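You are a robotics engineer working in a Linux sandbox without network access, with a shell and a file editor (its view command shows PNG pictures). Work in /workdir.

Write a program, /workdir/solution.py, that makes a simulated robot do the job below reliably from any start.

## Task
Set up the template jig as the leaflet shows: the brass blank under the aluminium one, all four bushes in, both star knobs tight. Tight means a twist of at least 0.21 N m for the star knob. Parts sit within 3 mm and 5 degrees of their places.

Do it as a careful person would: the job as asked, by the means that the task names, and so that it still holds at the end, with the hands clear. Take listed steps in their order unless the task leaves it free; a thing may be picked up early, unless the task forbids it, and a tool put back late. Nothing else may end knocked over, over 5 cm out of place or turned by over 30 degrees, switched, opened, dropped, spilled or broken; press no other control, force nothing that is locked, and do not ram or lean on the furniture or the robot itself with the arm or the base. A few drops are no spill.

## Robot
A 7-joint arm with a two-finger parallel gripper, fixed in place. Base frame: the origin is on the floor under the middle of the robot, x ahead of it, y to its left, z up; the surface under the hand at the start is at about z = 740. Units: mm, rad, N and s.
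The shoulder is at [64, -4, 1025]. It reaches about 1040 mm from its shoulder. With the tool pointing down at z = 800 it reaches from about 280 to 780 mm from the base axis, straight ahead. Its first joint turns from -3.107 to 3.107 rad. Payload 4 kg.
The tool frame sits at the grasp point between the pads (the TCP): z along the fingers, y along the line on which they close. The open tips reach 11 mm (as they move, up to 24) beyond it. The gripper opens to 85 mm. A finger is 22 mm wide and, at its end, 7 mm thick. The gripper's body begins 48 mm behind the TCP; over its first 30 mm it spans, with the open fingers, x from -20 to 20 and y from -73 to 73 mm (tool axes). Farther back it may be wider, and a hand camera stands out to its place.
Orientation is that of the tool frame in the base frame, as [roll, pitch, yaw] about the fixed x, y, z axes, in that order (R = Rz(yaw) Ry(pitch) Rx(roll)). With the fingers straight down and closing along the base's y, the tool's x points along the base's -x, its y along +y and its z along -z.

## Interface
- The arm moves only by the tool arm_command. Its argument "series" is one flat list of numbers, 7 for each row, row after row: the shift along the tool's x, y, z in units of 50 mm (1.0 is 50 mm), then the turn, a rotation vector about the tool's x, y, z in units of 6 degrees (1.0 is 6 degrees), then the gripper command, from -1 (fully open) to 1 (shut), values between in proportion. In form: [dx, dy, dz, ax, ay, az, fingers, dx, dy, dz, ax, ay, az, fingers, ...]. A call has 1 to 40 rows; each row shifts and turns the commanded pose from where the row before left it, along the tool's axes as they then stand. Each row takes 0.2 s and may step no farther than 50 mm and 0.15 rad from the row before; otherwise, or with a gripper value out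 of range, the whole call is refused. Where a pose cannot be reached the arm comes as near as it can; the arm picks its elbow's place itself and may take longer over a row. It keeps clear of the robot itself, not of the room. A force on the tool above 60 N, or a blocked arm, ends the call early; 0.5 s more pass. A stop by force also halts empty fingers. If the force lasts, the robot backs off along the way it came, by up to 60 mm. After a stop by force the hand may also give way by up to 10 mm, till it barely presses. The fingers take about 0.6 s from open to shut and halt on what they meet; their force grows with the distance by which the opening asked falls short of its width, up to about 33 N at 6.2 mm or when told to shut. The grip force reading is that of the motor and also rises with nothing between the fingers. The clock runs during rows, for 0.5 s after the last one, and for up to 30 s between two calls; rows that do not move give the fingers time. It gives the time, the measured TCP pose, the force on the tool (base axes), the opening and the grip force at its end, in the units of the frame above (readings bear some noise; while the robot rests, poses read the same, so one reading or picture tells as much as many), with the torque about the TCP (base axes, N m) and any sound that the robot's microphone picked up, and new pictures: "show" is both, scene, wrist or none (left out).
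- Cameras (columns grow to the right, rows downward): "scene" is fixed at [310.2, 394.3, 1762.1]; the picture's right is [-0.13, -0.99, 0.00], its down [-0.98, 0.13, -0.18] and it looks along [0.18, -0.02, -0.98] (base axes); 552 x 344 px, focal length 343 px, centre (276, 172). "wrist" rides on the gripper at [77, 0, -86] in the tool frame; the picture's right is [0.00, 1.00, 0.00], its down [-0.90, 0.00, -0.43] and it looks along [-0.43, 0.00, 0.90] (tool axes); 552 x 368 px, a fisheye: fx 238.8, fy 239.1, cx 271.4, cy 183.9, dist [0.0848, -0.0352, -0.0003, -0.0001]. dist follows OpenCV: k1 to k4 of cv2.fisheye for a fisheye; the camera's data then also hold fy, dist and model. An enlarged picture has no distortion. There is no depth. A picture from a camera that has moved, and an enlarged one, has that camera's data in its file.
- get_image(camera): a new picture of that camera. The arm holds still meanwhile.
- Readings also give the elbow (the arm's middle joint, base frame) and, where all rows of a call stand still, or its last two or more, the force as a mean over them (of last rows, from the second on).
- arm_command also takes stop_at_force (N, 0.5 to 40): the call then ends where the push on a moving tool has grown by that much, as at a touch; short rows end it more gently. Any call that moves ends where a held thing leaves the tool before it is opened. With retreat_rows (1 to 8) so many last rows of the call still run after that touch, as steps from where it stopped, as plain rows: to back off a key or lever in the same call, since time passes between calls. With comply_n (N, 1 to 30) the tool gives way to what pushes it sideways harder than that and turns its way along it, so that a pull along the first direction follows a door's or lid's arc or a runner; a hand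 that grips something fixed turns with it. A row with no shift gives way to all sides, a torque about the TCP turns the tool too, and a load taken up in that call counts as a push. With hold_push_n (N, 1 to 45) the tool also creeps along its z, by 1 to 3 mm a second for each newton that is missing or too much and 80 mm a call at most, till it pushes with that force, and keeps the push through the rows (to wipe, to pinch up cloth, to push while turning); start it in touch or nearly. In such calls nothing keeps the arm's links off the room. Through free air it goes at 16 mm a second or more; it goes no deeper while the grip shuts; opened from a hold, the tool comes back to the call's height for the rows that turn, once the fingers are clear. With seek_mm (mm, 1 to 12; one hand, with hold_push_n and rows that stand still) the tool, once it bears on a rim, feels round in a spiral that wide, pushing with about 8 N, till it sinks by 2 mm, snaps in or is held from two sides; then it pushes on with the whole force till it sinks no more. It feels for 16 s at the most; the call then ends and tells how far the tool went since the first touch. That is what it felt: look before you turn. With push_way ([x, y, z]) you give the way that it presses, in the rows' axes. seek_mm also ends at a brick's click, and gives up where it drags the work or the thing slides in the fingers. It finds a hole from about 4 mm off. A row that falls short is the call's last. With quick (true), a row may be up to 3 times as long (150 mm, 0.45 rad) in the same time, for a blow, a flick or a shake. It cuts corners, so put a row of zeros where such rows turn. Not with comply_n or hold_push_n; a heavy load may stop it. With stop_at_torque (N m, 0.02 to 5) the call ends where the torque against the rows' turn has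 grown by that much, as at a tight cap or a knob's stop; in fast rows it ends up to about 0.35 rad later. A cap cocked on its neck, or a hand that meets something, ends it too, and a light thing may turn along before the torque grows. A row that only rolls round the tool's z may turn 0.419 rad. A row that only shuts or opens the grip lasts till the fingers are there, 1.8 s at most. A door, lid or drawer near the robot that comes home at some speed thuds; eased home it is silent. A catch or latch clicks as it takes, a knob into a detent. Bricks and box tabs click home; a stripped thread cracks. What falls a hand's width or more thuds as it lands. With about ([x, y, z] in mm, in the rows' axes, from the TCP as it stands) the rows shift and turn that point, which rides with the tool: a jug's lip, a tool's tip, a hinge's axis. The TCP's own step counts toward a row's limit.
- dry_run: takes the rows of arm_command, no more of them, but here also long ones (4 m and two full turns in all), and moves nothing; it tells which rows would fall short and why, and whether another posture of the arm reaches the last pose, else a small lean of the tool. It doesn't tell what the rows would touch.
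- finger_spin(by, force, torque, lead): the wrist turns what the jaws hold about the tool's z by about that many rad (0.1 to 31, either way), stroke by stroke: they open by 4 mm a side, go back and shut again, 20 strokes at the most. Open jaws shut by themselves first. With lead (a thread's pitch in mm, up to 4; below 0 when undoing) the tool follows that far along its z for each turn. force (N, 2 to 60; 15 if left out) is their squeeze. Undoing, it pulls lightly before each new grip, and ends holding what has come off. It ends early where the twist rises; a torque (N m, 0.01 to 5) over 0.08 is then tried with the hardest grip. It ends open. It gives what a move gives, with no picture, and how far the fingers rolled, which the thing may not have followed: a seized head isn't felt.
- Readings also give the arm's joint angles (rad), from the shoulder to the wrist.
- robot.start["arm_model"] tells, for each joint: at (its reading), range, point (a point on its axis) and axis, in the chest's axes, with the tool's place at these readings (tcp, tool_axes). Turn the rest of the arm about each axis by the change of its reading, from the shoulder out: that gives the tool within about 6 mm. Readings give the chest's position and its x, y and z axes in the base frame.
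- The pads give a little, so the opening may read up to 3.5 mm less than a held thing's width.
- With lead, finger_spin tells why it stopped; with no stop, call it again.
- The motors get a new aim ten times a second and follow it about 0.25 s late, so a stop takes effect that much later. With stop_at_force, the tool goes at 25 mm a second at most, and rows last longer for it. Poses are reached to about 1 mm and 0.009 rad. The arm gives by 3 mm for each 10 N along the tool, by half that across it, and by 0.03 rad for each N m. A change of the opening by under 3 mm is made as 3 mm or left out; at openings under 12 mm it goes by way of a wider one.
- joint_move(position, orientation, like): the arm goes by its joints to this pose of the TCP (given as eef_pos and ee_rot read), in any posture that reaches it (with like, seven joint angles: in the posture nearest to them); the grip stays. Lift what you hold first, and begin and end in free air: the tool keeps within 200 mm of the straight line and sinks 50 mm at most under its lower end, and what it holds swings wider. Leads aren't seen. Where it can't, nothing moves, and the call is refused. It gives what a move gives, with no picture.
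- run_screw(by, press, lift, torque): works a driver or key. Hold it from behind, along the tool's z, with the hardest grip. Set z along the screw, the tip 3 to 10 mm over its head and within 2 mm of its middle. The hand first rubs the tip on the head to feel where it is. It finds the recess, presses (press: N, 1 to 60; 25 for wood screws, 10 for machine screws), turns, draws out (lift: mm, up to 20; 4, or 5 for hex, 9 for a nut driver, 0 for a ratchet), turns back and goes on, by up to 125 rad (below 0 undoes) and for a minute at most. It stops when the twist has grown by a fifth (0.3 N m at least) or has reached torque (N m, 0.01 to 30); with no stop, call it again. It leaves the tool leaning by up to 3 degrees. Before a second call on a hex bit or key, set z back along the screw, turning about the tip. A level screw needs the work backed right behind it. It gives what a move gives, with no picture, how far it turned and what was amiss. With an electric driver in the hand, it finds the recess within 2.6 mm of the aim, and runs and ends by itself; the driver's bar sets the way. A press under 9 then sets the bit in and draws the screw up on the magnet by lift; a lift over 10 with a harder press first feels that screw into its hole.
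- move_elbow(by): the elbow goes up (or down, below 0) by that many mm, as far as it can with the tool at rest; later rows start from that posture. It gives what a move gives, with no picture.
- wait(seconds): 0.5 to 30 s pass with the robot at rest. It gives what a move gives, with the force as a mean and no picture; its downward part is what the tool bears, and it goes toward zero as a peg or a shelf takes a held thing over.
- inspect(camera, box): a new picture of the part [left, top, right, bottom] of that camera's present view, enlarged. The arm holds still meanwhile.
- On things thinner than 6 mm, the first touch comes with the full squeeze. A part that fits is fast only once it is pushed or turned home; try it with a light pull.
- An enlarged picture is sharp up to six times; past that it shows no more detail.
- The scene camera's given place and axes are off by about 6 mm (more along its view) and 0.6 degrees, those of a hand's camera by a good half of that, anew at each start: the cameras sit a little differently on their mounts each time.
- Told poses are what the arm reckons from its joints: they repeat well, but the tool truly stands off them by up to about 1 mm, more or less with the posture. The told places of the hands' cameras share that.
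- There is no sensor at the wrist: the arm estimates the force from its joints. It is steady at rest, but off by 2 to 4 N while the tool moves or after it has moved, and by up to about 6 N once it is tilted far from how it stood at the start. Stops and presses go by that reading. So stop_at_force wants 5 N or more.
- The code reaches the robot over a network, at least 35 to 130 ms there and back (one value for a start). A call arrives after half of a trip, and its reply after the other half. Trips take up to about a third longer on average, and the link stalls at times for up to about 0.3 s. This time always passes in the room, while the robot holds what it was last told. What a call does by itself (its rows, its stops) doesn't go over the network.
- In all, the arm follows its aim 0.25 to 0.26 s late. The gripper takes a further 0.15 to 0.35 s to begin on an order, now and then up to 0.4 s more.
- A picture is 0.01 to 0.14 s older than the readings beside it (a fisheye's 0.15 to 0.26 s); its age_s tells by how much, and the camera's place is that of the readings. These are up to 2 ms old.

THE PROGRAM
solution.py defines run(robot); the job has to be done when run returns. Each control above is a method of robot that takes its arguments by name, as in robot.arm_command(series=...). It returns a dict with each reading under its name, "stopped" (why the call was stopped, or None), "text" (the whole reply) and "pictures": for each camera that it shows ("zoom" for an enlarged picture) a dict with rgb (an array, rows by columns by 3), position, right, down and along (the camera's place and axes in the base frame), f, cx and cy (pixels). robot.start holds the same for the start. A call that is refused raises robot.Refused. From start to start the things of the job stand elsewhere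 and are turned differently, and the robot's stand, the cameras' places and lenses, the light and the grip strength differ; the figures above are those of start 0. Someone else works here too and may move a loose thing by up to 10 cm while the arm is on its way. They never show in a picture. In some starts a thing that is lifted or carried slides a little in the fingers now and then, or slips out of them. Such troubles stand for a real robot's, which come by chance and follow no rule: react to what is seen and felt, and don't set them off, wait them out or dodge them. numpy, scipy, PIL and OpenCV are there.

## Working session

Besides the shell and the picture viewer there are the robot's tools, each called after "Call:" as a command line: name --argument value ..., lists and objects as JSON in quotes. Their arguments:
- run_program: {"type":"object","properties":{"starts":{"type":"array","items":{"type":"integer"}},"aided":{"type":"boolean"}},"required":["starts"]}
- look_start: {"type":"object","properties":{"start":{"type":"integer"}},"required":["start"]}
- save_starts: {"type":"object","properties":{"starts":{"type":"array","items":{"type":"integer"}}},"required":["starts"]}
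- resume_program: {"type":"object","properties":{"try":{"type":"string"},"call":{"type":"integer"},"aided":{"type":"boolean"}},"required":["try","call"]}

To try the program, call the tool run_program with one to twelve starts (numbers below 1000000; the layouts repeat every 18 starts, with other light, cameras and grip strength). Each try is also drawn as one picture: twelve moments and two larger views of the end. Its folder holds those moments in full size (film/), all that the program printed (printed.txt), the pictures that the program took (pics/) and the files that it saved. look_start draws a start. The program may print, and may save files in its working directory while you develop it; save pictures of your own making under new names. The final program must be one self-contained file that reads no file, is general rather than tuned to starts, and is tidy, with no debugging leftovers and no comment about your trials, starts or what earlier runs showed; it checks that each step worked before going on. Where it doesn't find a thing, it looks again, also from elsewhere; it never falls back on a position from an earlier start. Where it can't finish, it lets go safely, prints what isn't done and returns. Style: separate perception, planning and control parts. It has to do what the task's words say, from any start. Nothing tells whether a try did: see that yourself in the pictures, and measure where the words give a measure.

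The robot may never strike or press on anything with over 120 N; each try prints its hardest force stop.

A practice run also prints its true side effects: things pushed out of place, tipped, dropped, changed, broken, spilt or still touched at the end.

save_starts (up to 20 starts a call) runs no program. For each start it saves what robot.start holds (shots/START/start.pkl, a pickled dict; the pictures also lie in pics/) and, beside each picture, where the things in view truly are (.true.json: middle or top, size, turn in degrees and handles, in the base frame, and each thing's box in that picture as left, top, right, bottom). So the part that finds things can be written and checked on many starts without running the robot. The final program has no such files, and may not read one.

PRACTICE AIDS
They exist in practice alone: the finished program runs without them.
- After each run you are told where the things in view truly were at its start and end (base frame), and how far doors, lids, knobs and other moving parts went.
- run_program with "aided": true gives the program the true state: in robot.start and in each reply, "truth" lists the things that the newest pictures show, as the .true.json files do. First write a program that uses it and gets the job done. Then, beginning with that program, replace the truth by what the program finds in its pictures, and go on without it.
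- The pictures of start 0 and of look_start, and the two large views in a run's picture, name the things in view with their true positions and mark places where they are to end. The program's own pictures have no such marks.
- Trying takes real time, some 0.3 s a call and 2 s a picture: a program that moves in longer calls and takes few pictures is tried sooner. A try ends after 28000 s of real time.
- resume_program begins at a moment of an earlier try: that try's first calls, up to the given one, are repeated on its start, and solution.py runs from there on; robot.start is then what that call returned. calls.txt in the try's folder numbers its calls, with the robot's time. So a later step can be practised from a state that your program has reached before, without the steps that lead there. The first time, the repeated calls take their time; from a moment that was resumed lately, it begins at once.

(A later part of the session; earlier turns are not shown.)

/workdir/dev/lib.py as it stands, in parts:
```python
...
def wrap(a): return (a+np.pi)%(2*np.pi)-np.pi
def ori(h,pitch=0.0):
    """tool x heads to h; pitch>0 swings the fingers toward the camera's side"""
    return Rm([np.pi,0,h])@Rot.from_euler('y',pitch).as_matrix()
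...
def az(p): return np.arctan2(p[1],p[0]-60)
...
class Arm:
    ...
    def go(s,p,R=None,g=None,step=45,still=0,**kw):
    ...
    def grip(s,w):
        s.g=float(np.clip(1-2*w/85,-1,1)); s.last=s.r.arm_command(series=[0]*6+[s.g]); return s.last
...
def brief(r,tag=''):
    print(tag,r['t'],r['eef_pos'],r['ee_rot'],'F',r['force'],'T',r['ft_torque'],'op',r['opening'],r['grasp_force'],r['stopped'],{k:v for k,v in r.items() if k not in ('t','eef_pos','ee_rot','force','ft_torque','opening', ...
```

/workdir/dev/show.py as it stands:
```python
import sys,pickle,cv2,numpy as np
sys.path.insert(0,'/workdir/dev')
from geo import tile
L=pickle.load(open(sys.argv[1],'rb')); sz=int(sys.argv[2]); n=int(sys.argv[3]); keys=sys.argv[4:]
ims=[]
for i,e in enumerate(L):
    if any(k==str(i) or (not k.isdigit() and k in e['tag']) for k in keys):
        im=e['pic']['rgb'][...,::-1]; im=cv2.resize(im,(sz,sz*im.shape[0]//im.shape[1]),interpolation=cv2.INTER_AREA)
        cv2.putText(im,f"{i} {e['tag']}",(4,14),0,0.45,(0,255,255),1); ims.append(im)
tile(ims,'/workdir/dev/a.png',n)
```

View /workdir/dev/a.png

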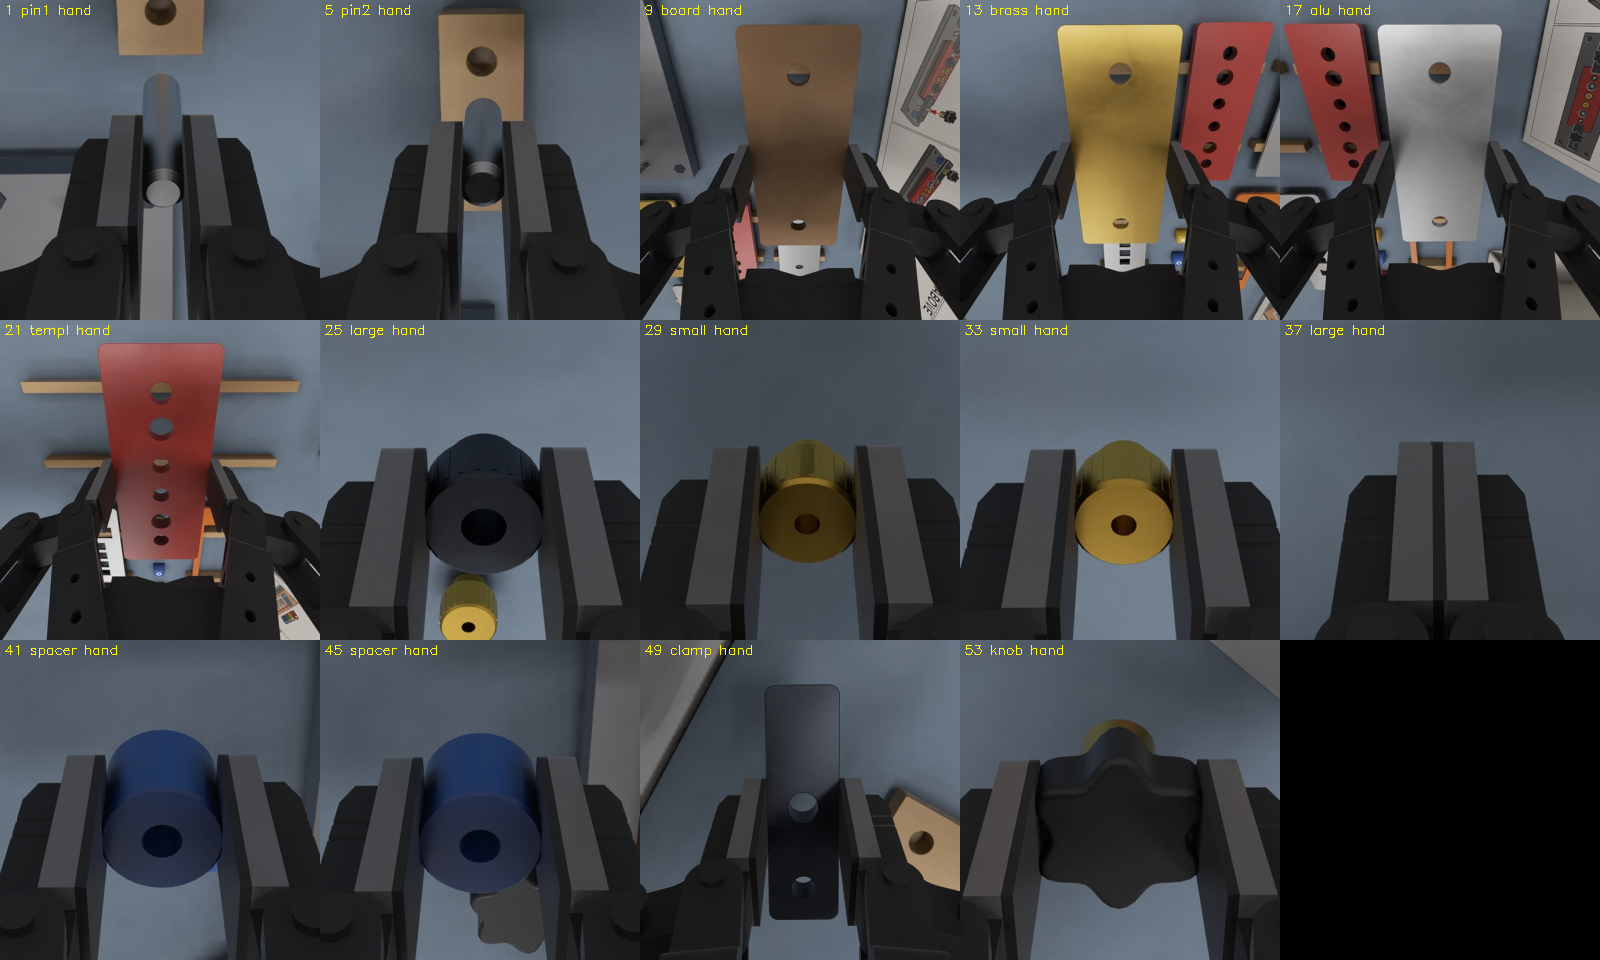

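```bash
cd /workdir; python3 - <<'E'
import json,glob,pickle,numpy as np
np.set_printoptions(precision=1,suppress=True,linewidth=200)
for i in range(18):
    s=pickle.load(open(f'shots/{i}/start.pkl','rb'))
    th=json.load(open(f'shots/{i}/pics/000_scene.true.json'))['things']
    g={t['name']:t for t in th}
    b=g.get('brown backing board'); 
    P=np.array(s['arm_model']['point']); 
    print(i,s['eef_pos'],s['ee_rot'],s['chest position'],'board',b and (b['centre'],b['yaw']),len(th),np.linalg.norm(P[3]-P[1]).round(1),np.linalg.norm(P[5]-P[3]).round(1),np.round(s['joint angles'],1))
E
grep -n "finger_spin\|spin" runs/010_start16/calls.txt | head; tail -5 runs/010_start16/calls.txt; tail -8 runs/010_start16/printed.txt | cut -c1-400; python3 dev/show.py runs/010_start16/log.pkl 400 4 0 2 8 10 24 30 48 50 51 52 54 55
```

```text
0 [359.0, 303.6, 1067.7] [3.141, 0.0, 3.142] [0.0, 0.1, 1024.8] board ([658.0, 190.0, 755.0], -90.0) 16 420.7 314.4 [ 0.7  0.3 -0.1  1.5  0.   1.4  2.3]
1 [317.6, -332.0, 1085.2] [3.141, 0.0, 3.14] [0.0, -0.1, 1024.8] board ([190.0, -658.0, 755.0], 180.0) 15 420.7 314.5 [-0.9  0.3  0.   1.4 -0.   1.5 -2.2]
2 [-11.3, -461.4, 1031.5] [-3.141, 0.0, 3.141] [-0.0, 0.1, 1024.9] board ([190.0, -608.0, 755.0], 180.0) 16 420.8 314.4 [-1.7  0.4  0.   1.4 -0.   1.3 -1.4]
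3 [338.7, -310.9, 1029.8] [-3.142, 0.0, -3.141] [-0.1, 0.1, 1024.7] board ([240.0, -608.0, 755.0], 180.0) 14 420.8 314.3 [-0.8  0.3  0.   1.6 -0.   1.3 -2.3]
4 [256.6, 381.8, 1039.6] [-3.141, -0.001, -3.141] [-0.0, 0.1, 1024.9] board ([658.0, 190.0, 755.0], -90.0) 16 420.8 314.4 [ 1.1  0.3 -0.   1.5  0.   1.3  2. ]
5 [109.5, 446.6, 1049.1] [-3.141, 0.0, 3.141] [0.1, -0.1, 1024.8] board ([658.0, 190.0, 755.0], -90.0) 16 420.8 314.4 [ 1.5  0.3  0.   1.4 -0.   1.4  1.7]
6 [5.8, -459.5, 1025.0] [3.141, 0.0, -3.141] [0.2, 0.0, 1024.9] board ([240.0, -658.0, 755.0], 180.0) 16 420.8 314.4 [-1.7  0.4  0.   1.4 -0.   1.3 -1.4]
7 [445.1, -284.1, 1047.9] [3.141, 0.0, -3.141] [0.1, 0.1, 1024.8] board ([190.0, -658.0, 755.0], -180.0) 16 420.8 314.5 [-0.3  0.4  0.5  1.3 -0.2  1.4 -2.3]
8 [105.0, -360.2, 1108.2] [3.14, 0.0, 3.14] [0.1, -0.1, 1024.8] board ([240.0, -608.0, 755.0], -180.0) 16 420.7 314.5 [-1.4  0.1  0.   1.5  0.   1.5 -1.7]
9 [203.6, 411.7, 1069.1] [-3.14, 0.0, -3.14] [0.0, -0.2, 1024.8] board ([658.0, 190.0, 755.0], -90.0) 16 420.8 314.4 [ 1.2  0.3 -0.   1.4  0.   1.4  1.9]
10 [447.7, 104.5, 1111.2] [3.141, 0.002, -3.141] [-0.0, 0.0, 1024.8] board ([658.0, 190.0, 755.0], -90.0) 16 420.8 314.4 [-0.5  0.4 -1.2  1.4  0.4  1.6  2.5]
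11 [453.2, -79.3, 1091.7] [-3.141, 0.0, 3.14] [0.1, -0.0, 1024.8] board ([658.0, 140.0, 755.0], -90.0) 16 420.8 314.4 [ 0.1  0.2  0.3  1.5 -0.1  1.5 -2.9]
12 [483.2, 2.6, 1005.9] [3.14, 0.002, 3.138] [0.2, 0.1, 1024.9] board ([658.0, 190.0, 755.0], -90.0) 16 420.8 314.4 [-0.8  0.7 -1.4  1.6  0.7  1.5  2.5]
13 [257.3, 381.1, 1005.2] [3.141, 0.0, -3.142] [-0.1, -0.1, 1024.5] board ([664.0, 139.0, 755.0], -89.0) 16 420.8 314.4 [ 1.1  0.3 -0.   1.6  0.   1.2  2. ]
14 [227.0, -419.5, 1040.4] [-3.14, 0.002, -3.14] [0.0, -0.0, 1024.8] board ([190.0, -658.0, 755.0], 180.0) 16 420.8 314.4 [-1.2  0.3  0.   1.4 -0.   1.3 -1.9]
15 [5.5, -459.6, 1027.2] [-3.142, 0.001, 3.14] [-0.2, 0.1, 1024.9] board ([190.0, -658.0, 755.0], 180.0) 16 420.7 314.4 [-1.7  0.4  0.   1.4 -0.   1.3 -1.4]
16 [432.6, -12.0, 1093.4] [3.141, 0.004, 3.14] [-0.2, -0.1, 1024.9] board ([658.0, 190.0, 755.0], -90.0) 16 420.9 314.5 [ 2.1 -0.6  1.4  1.6  0.6  1.7  2.5]
17 [95.0, -449.7, 1064.9] [-3.141, 0.0, 3.141] [0.1, 0.0, 1024.9] board ([190.0, -658.0, 755.0], 180.0) 16 420.7 314.5 [-1.2  0.4  0.4  1.4 -0.1  1.4 -1.5]
223:223 374.1 s finger_spin
224:224 447.0 s finger_spin
225:225 486.1 s finger_spin
223 374.1 s finger_spin
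224 447.0 s finger_spin
225 486.1 s finger_spin
226 490.9 s arm_command
227 491.0 s inspect
grasp_force: 0.1
joint angles: [0.546, 0.649, 0.305, 1.726, -0.246, 0.815, -1.122]
elbow: [281.1, 128.1, 1358.9]
chest position: [-0.2, -0.1, 1024.9]
chest axes: [[1.0, 0.0, 0.0], [0.0, 1.0, 0.0], [0.0, 0.0, 1.0]]
fingers rolled: 4.712
strokes: 4
stopped: the twist at the wrist rose to the torque asked for
```

View /workdir/dev/a.png

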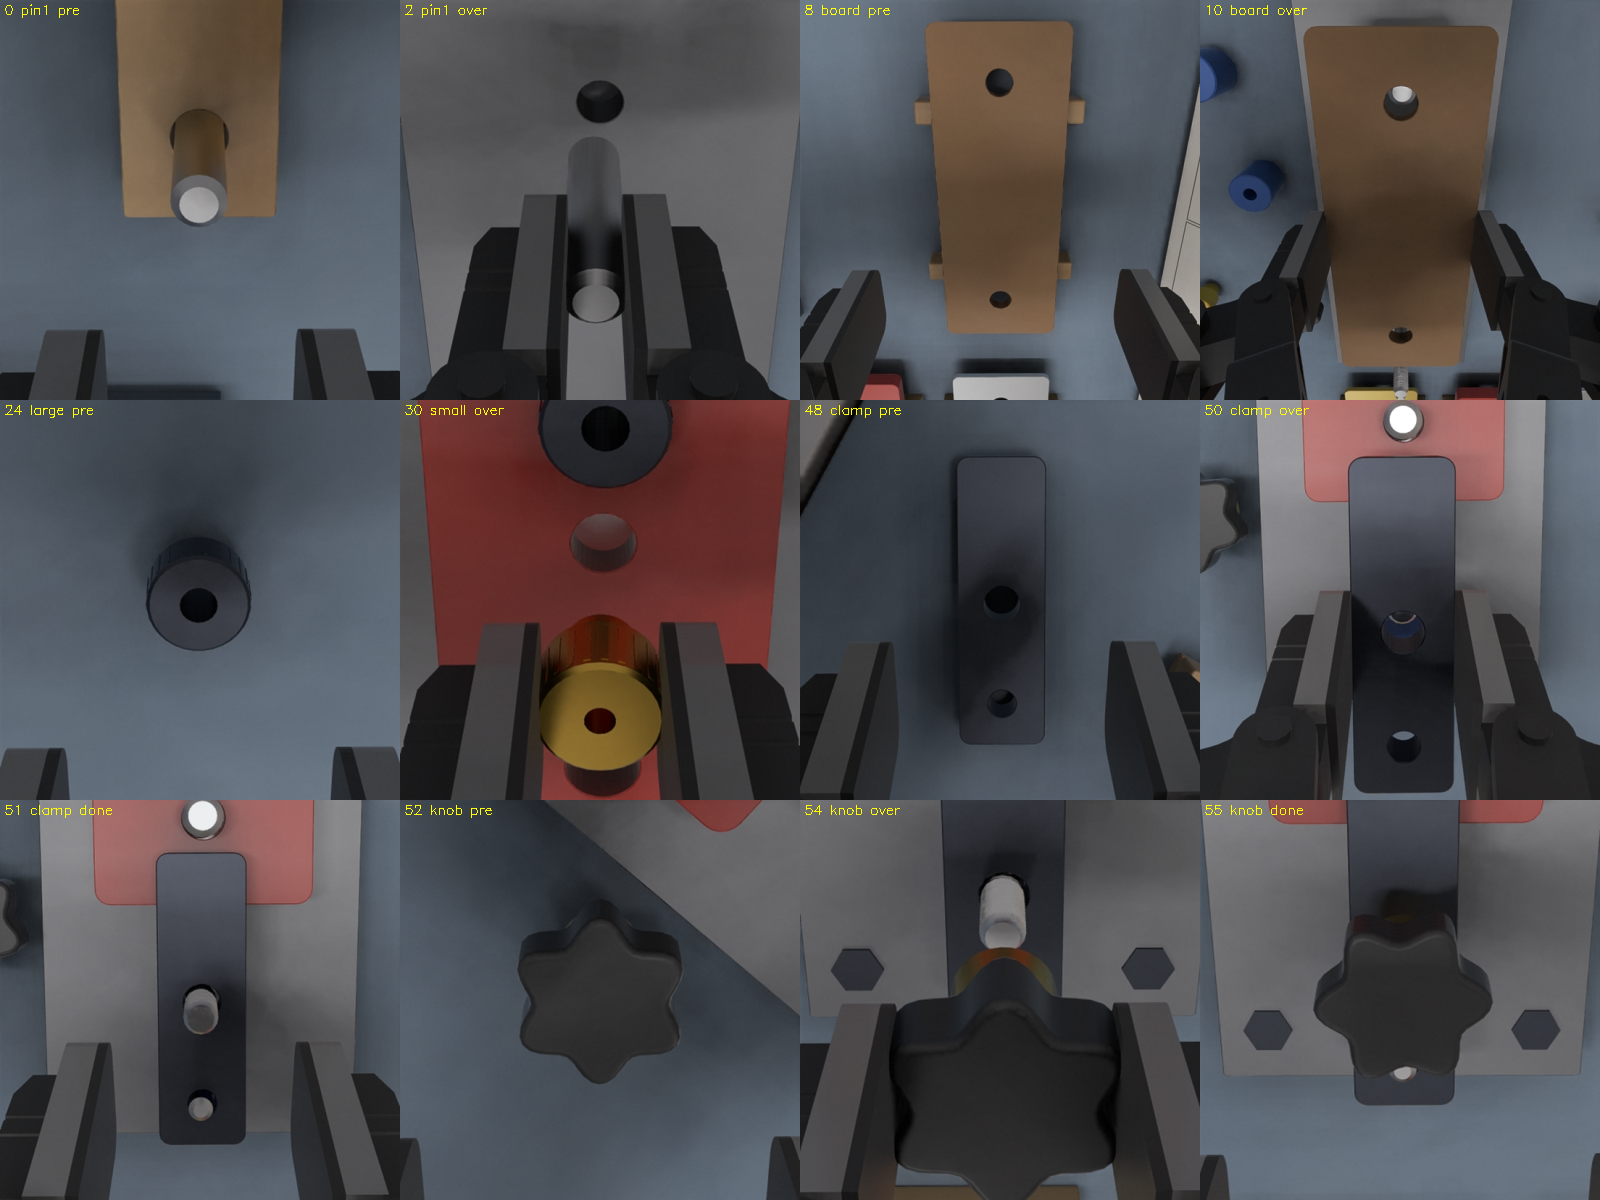

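```bash
cd /workdir; cat > dev/exp4.py <<'E'
def run(robot):
    a=Arm(robot); brief(a.last,'start')
    print(robot.start['text'][:600])
    r=robot.get_image(camera='wrist'); a.last=r
    T=r['truth']; T=T.get('things',T) if isinstance(T,dict) else T
    if isinstance(T,dict): T=[x for v in T.values() for x in v['things']]
    k=min((t for t in T if 'knob' in t['name']),key=lambda t:np.linalg.norm(t['centre']-a.p)); print(k)
    h=np.radians(k['yaw']); h+=np.pi/3*round(wrap(az(k['centre'])-0.4-h)/(np.pi/3))
    p=np.array([501,160,815.5+23.9-13])
    a.go(p+[0,0,60],ori(h),g=1-2*44/85); a.go(p,ori(h),step=20); brief(a.grip(0),'grip')
    a.last=robot.wait(seconds=1); brief(a.last,'wait')
    for i in range(14):
        a.last=robot.arm_command(series=[0,0,0,0,0,0.3,1]+[0,0,0,0,0,0,1]*2); r=a.last
        print(i,r['ee_rot'][2],r['ft_torque'],r['opening'],r['force'],r.get('sound',''))
        if abs(r['ft_torque'][2])>0.6: break
    a.grip(44); a.last=robot.wait(seconds=1); brief(a.last,'open')
    for tq in (0.3,0.4,0.5,0.7):
        a.last=robot.finger_spin(by=3,lead=1.25,torque=tq,force=20); brief(a.last,'spin %g'%tq)
        r=robot.get_image(camera='scene'); T=r['truth']; T=T.get('things',T) if isinstance(T,dict) else T
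        if isinstance(T,dict): T=[x for v in T.values() for x in v['things']]
        r=robot.get_image(camera='wrist'); T=r['truth']; T=T.get('things',T) if isinstance(T,dict) else T
        if isinstance(T,dict): T=[x for v in T.values() for x in v['things']]
        print(min((t for t in T if 'knob' in t['name']),key=lambda t:np.linalg.norm(t['centre']-a.p)))
    a.go(a.p+[0,0,80])
E
cat dev/lib.py dev/exp4.py > solution.py
```

```text
(no output)
```

Call:
resume_program --try "010_start16" --call 227 --aided true

```text
start 16: the program crashed; ended at 491 s after 1 calls; force stops 0; side effects: none; picture: runs/013_start16/film.png
truly, at the start (base frame, mm): locating pin middle [541.0, 522.0, 766.0], turned -90.0 degrees; locating pin middle [541.0, 478.0, 766.0], turned -90.0 degrees; brown backing board middle [658.0, 190.0, 755.0], turned -90.0 degrees; brass blank middle [486.0, 5.0, 753.0], turned -90.0 degrees; long aluminium blank middle [658.0, 5.0, 753.0], turned -90.0 degrees; red drill template middle [572.0, 5.0, 756.0], turned -90.0 degrees; large drill bush middle [343.0, 496.0, 749.0], turned 140.0 degrees; small drill bush middle [339.0, 407.0, 749.0], turned 116.0 degrees; small drill bush middle [372.0, 171.0, 749.0], turned 98.0 degrees; large drill bush middle [643.0, 448.0, 749.0], turned 4.0 degrees; blue heel spacer middle [409.0, 313.0, 750.0], turned 155.0 degrees; strap clamp middle [714.0, 518.0, 745.0], turned -172.0 degrees; blue heel spacer middle [424.0, 255.0, 750.0], turned -146.0 degrees; strap clamp middle [546.0, 589.0, 745.0], turned -150.0 degrees; star knob middle [437.0, 178.0, 754.0], turned -79.0 degrees; star knob middle [634.0, 347.0, 754.0], turned 72.0 degrees
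truly, at the end (base frame, mm): locating pin middle [501.0, 207.0, 767.0], turned -89.0 degrees; locating pin middle [501.0, 313.0, 767.0], turned -89.0 degrees; brown backing board middle [501.0, 260.0, 759.0], turned -90.0 degrees; long aluminium blank middle [501.0, 260.0, 766.0], turned -90.0 degrees; red drill template middle [501.0, 259.0, 772.0], turned -90.0 degrees; large drill bush middle [501.0, 293.0, 777.0], turned 140.0 degrees; small drill bush middle [501.0, 248.0, 777.0], turned 124.0 degrees; small drill bush middle [501.0, 270.0, 777.0], turned -169.0 degrees; large drill bush middle [641.0, 499.0, 749.0], turned 4.0 degrees; blue heel spacer middle [501.0, 386.0, 766.0], turned 156.0 degrees; strap clamp middle [714.0, 518.0, 745.0], turned -172.0 degrees; strap clamp middle [501.0, 161.0, 781.0], turned -90.0 degrees; star knob middle [501.0, 160.0, 801.0], turned -57.0 degrees; star knob middle [634.0, 347.0, 754.0], turned 72.0 degrees; brass thumb nut middle [569.0, -130.0, 746.0], turned 0.0 degrees; template jig leaflet middle [840.0, 179.0, 873.0], turned -90.0 degrees
start 491.0 [502.3, 160.1, 900.9] [3.137, 0.003, 1.574] F [0.1, -0.2, 1.5] T [-0.14, -0.19, -0.06] op 44.4 0.0 None {'5.91 times; it has an f, cx and cy of its own': '', 'arm_model': {'at': [2.08026, -0.63425, 1.39033, 1.57795, 0.62692, 1.66888, 2.48116], 'range': [[-3.05433, 3.05433], [-2.19911, 2.19911], [-3.05433, 3.05433], [0.03491, 2.53073], [-3.05433, 3.05433], [-2.04204, 2.04204], [-3.05433, 3.05433]], 'point': [[60.0, 0.0, -128.4], [64.7, 2.6, 0.0], [131.0, -103.1, 169.5], [188.4, -208.1, 342.7], [348.8, -77.1, 367.3], [432.0, -12.4, 378.0], [432.3, -12.1, 210.5]], 'axis': [[0.0, 0.0, 1.0], [-0.873, -0.4877, 0.0], [-0.289, 0.5173, -0.8055], [-0.5432, 0.6043, 0.5829],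 [-0.7862, -0.6097, -0.1006], [-0.6127, 0.7903, -0.001], [-0.0028, -0.0009, 1.0]], 'slides': [False, False, False, False, False, False, False], 'tcp': [432.7, -12.0, 68.5], 'tool_axes': [[-1.0, 0.001, -0.0028], [0.001, 1.0, 0.0009], [0.0028, 0.0009, -1.0]]}}
5.91 times; it has an f, cx and cy of its own
Traceback (most recent call last):
  File "solution.py", line 69, in run
    k=min((t for t in T if 'knob' in t['name']),key=lambda t:np.linalg.norm(t['centre']-a.p)); print(k)
  File "solution.py", line 69, in <lambda>
    k=min((t for t in T if 'knob' in t['name']),key=lambda t:np.linalg.norm(t['centre']-a.p)); print(k)
                                                                                        ^^^
  File "solution.py", line 21, in p
    def p(s): return np.array(s.last['eef_pos'],float)
                              ~~~~~~^^^^^^^^^^^
KeyError: 'eef_pos'
```

```bash
cd /workdir; sed -i "s/r=robot.get_image(camera='wrist'); a.last=r/r=robot.get_image(camera='wrist'); print(r.keys())/; s/; brief(a.last,'start')//; /print(robot.start\['text'\]/d" dev/exp4.py; cat dev/lib.py dev/exp4.py > solution.py
```

```text
(no output)
```

Call:
resume_program --try "010_start16" --call 227 --aided true

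```text
start 16: the program ran to its end; ended at 568 s after 34 calls; force stops 0; side effects: none; picture: runs/014_start16/film.png
truly, at the start (base frame, mm): locating pin middle [541.0, 522.0, 766.0], turned -90.0 degrees; locating pin middle [541.0, 478.0, 766.0], turned -90.0 degrees; brown backing board middle [658.0, 190.0, 755.0], turned -90.0 degrees; brass blank middle [486.0, 5.0, 753.0], turned -90.0 degrees; long aluminium blank middle [658.0, 5.0, 753.0], turned -90.0 degrees; red drill template middle [572.0, 5.0, 756.0], turned -90.0 degrees; large drill bush middle [343.0, 496.0, 749.0], turned 140.0 degrees; small drill bush middle [339.0, 407.0, 749.0], turned 116.0 degrees; small drill bush middle [372.0, 171.0, 749.0], turned 98.0 degrees; large drill bush middle [643.0, 448.0, 749.0], turned 4.0 degrees; blue heel spacer middle [409.0, 313.0, 750.0], turned 155.0 degrees; strap clamp middle [714.0, 518.0, 745.0], turned -172.0 degrees; blue heel spacer middle [424.0, 255.0, 750.0], turned -146.0 degrees; strap clamp middle [546.0, 589.0, 745.0], turned -150.0 degrees; star knob middle [437.0, 178.0, 754.0], turned -79.0 degrees; star knob middle [634.0, 347.0, 754.0], turned 72.0 degrees
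truly, at the end (base frame, mm): locating pin middle [501.0, 206.0, 767.0], turned -85.0 degrees; locating pin middle [501.0, 312.0, 767.0], turned -86.0 degrees; brown backing board middle [501.0, 259.0, 759.0], turned -90.0 degrees; brass blank middle [501.0, 259.0, 763.0], turned -90.0 degrees; long aluminium blank middle [501.0, 259.0, 766.0], turned -90.0 degrees; red drill template middle [501.0, 259.0, 772.0], turned -90.0 degrees; large drill bush middle [501.0, 293.0, 777.0], turned 140.0 degrees; small drill bush middle [501.0, 247.0, 777.0], turned 124.0 degrees; small drill bush middle [501.0, 270.0, 777.0], turned -169.0 degrees; large drill bush middle [641.0, 499.0, 749.0], turned 4.0 degrees; blue heel spacer middle [501.0, 386.0, 766.0], turned 156.0 degrees; strap clamp middle [714.0, 518.0, 745.0], turned -172.0 degrees; blue heel spacer middle [502.0, 134.0, 766.0], turned -146.0 degrees; strap clamp middle [501.0, 161.0, 781.0], turned -89.0 degrees; star knob middle [501.0, 160.0, 800.0], turned -100.0 degrees; star knob middle [634.0, 347.0, 754.0], turned 72.0 degrees
003, 0.052] F [0.5, -1.1, 1.6] T [-0.22, 0.03, 0.16] op 29.7 32.5 None {'mean force': [0.43, -1.08, 1.65]}
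0 0.033 [-0.32, 0.01, 0.34] 29.7 [-0.1, 0.3, 1.8] 
1 0.002 [-0.17, 0.07, 0.38] 29.7 [0.3, -0.3, 1.5] 
2 -0.028 [-0.14, 0.02, 0.32] 29.7 [0.4, -0.6, 1.4] 
3 -0.059 [-0.24, -0.41, 0.4] 29.7 [-1.3, -0.3, 2.6] 
4 -0.089 [-0.04, -0.36, 0.47] 29.7 [-1.1, -1.8, 2.4] 
5 -0.122 [-0.23, -0.09, 0.5] 29.7 [1.0, 0.3, 2.3] 
6 -0.152 [-0.02, -0.11, 0.5] 29.2 [-0.1, -1.4, 2.4] 
7 -0.181 [0.02, -0.12, 0.49] 29.2 [-0.3, -1.5, 3.0] 
8 -0.215 [-0.26, 0.09, 0.58] 29.2 [1.0, 0.1, 2.2] 
9 -0.244 [-0.09, -0.05, 0.56] 29.2 [0.4, 0.2, 2.1] 
10 -0.278 [0.02, -0.08, 0.57] 29.7 [0.4, -0.9, 2.1] 
11 -0.307 [-0.03, -0.15, 0.52] 29.7 [-0.3, -0.6, 1.6] 
12 -0.339 [0.02, -0.02, 0.55] 29.7 [0.7, -0.5, 1.6] 
13 -0.366 [0.04, -0.17, 0.56] 29.7 [0.0, -0.7, 2.1] 
open 518.3 [501.2, 160.0, 826.9] [3.138, 0.004, -0.384] F [-1.2, -0.2, 0.8] T [0.02, -0.24, 0.1] op 44.4 0.0 None {'mean force': [-1.24, -0.21, 0.78]}
spin 0.3 530.4 [501.5, 159.9, 827.1] [3.14, 0.003, -0.407] F [-0.9, -0.9, 2.4] T [0.11, -0.2, 0.09] op 44.4 0.0 the twist at the wrist rose to the torque asked for {'mean force': [-0.7, -0.71, 2.2], 'fingers rolled': 0.0, 'strokes': 2}
{'name': 'star knob', 'centre': [501.0, 160.0, 801.0], 'size': [33.0, 29.0, 29.0], 'yaw': -84.0, 'tilt': 0, 'foot_top_z': [786.0, 815.0]}
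spin 0.4 542.1 [501.6, 160.0, 827.4] [3.136, 0.005, -0.45] F [0.6, -1.4, 1.5] T [0.08, -0.1, 0.15] op 44.4 0.0 the twist at the wrist rose to the torque asked for {'mean force': [0.13, -1.3, 1.4], 'fingers rolled': 0.017, 'strokes': 2}
{'name': 'star knob', 'centre': [501.0, 160.0, 801.0], 'size': [33.0, 29.0, 29.0], 'yaw': -86.0, 'tilt': 0, 'foot_top_z': [786.0, 815.0]}
spin 0.5 554.6 [501.9, 159.8, 827.5] [3.137, 0.005, -0.536] F [-1.4, -0.4, 2.7] T [-0.19, -0.3, 0.14] op 44.4 0.0 the twist at the wrist rose to the torque asked for {'mean force': [-0.77, 0.02, 2.81], 'fingers rolled': 0.017, 'strokes': 2}
{'name': 'star knob', 'centre': [501.0, 160.0, 801.0], 'size': [33.0, 29.0, 29.0], 'yaw': -90.0, 'tilt': 0, 'foot_top_z': [786.0, 815.0]}
spin 0.7 567.0 [501.9, 159.7, 827.3] [-3.142, 0.007, -0.714] F [-1.6, 0.9, 1.8] T [-0.34, -0.3, 0.05] op 44.4 0.1 the twist at the wrist rose to the torque asked for {'mean force': [-1.68, 0.68, 1.88], 'fingers rolled': 0.017, 'strokes': 2}
{'name': 'star knob', 'centre': [501.0, 160.0, 800.0], 'size': [33.0, 29.0, 29.0], 'yaw': -100.0, 'tilt': 0, 'foot_top_z': [786.0, 815.0]}
```

```bash
cd /workdir; cut -c1-330 runs/014_start16/printed.txt
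```

```text
dict_keys(['stopped', 'text', 'taken', 'truth', 'pictures'])
{'name': 'star knob', 'centre': [501.0, 160.0, 801.0], 'size': [33.0, 29.0, 29.0], 'yaw': -57.0, 'tilt': 0, 'foot_top_z': [786.0, 815.0]}
grip 497.1 [501.1, 159.7, 826.9] [3.137, 0.003, 0.052] F [0.5, -1.1, 1.7] T [-0.19, 0.07, 0.12] op 29.7 32.8 None {'mean force': [0.46, -1.22, 1.75]}
wait 498.7 [501.1, 159.7, 826.9] [3.137, 0.003, 0.052] F [0.5, -1.1, 1.6] T [-0.22, 0.03, 0.16] op 29.7 32.5 None {'mean force': [0.43, -1.08, 1.65]}
0 0.033 [-0.32, 0.01, 0.34] 29.7 [-0.1, 0.3, 1.8] 
1 0.002 [-0.17, 0.07, 0.38] 29.7 [0.3, -0.3, 1.5] 
2 -0.028 [-0.14, 0.02, 0.32] 29.7 [0.4, -0.6, 1.4] 
3 -0.059 [-0.24, -0.41, 0.4] 29.7 [-1.3, -0.3, 2.6] 
4 -0.089 [-0.04, -0.36, 0.47] 29.7 [-1.1, -1.8, 2.4] 
5 -0.122 [-0.23, -0.09, 0.5] 29.7 [1.0, 0.3, 2.3] 
6 -0.152 [-0.02, -0.11, 0.5] 29.2 [-0.1, -1.4, 2.4] 
7 -0.181 [0.02, -0.12, 0.49] 29.2 [-0.3, -1.5, 3.0] 
8 -0.215 [-0.26, 0.09, 0.58] 29.2 [1.0, 0.1, 2.2] 
9 -0.244 [-0.09, -0.05, 0.56] 29.2 [0.4, 0.2, 2.1] 
10 -0.278 [0.02, -0.08, 0.57] 29.7 [0.4, -0.9, 2.1] 
11 -0.307 [-0.03, -0.15, 0.52] 29.7 [-0.3, -0.6, 1.6] 
12 -0.339 [0.02, -0.02, 0.55] 29.7 [0.7, -0.5, 1.6] 
13 -0.366 [0.04, -0.17, 0.56] 29.7 [0.0, -0.7, 2.1] 
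open 518.3 [501.2, 160.0, 826.9] [3.138, 0.004, -0.384] F [-1.2, -0.2, 0.8] T [0.02, -0.24, 0.1] op 44.4 0.0 None {'mean force': [-1.24, -0.21, 0.78]}
spin 0.3 530.4 [501.5, 159.9, 827.1] [3.14, 0.003, -0.407] F [-0.9, -0.9, 2.4] T [0.11, -0.2, 0.09] op 44.4 0.0 the twist at the wrist rose to the torque asked for {'mean force': [-0.7, -0.71, 2.2], 'fingers rolled': 0.0, 'strokes': 2}
{'name': 'star knob', 'centre': [501.0, 160.0, 801.0], 'size': [33.0, 29.0, 29.0], 'yaw': -84.0, 'tilt': 0, 'foot_top_z': [786.0, 815.0]}
spin 0.4 542.1 [501.6, 160.0, 827.4] [3.136, 0.005, -0.45] F [0.6, -1.4, 1.5] T [0.08, -0.1, 0.15] op 44.4 0.0 the twist at the wrist rose to the torque asked for {'mean force': [0.13, -1.3, 1.4], 'fingers rolled': 0.017, 'strokes': 2}
{'name': 'star knob', 'centre': [501.0, 160.0, 801.0], 'size': [33.0, 29.0, 29.0], 'yaw': -86.0, 'tilt': 0, 'foot_top_z': [786.0, 815.0]}
spin 0.5 554.6 [501.9, 159.8, 827.5] [3.137, 0.005, -0.536] F [-1.4, -0.4, 2.7] T [-0.19, -0.3, 0.14] op 44.4 0.0 the twist at the wrist rose to the torque asked for {'mean force': [-0.77, 0.02, 2.81], 'fingers rolled': 0.017, 'strokes': 2}
{'name': 'star knob', 'centre': [501.0, 160.0, 801.0], 'size': [33.0, 29.0, 29.0], 'yaw': -90.0, 'tilt': 0, 'foot_top_z': [786.0, 815.0]}
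spin 0.7 567.0 [501.9, 159.7, 827.3] [-3.142, 0.007, -0.714] F [-1.6, 0.9, 1.8] T [-0.34, -0.3, 0.05] op 44.4 0.1 the twist at the wrist rose to the torque asked for {'mean force': [-1.68, 0.68, 1.88], 'fingers rolled': 0.017, 'strokes': 2}
{'name': 'star knob', 'centre': [501.0, 160.0, 800.0], 'size': [33.0, 29.0, 29.0], 'yaw': -100.0, 'tilt': 0, 'foot_top_z': [786.0, 815.0]}
```

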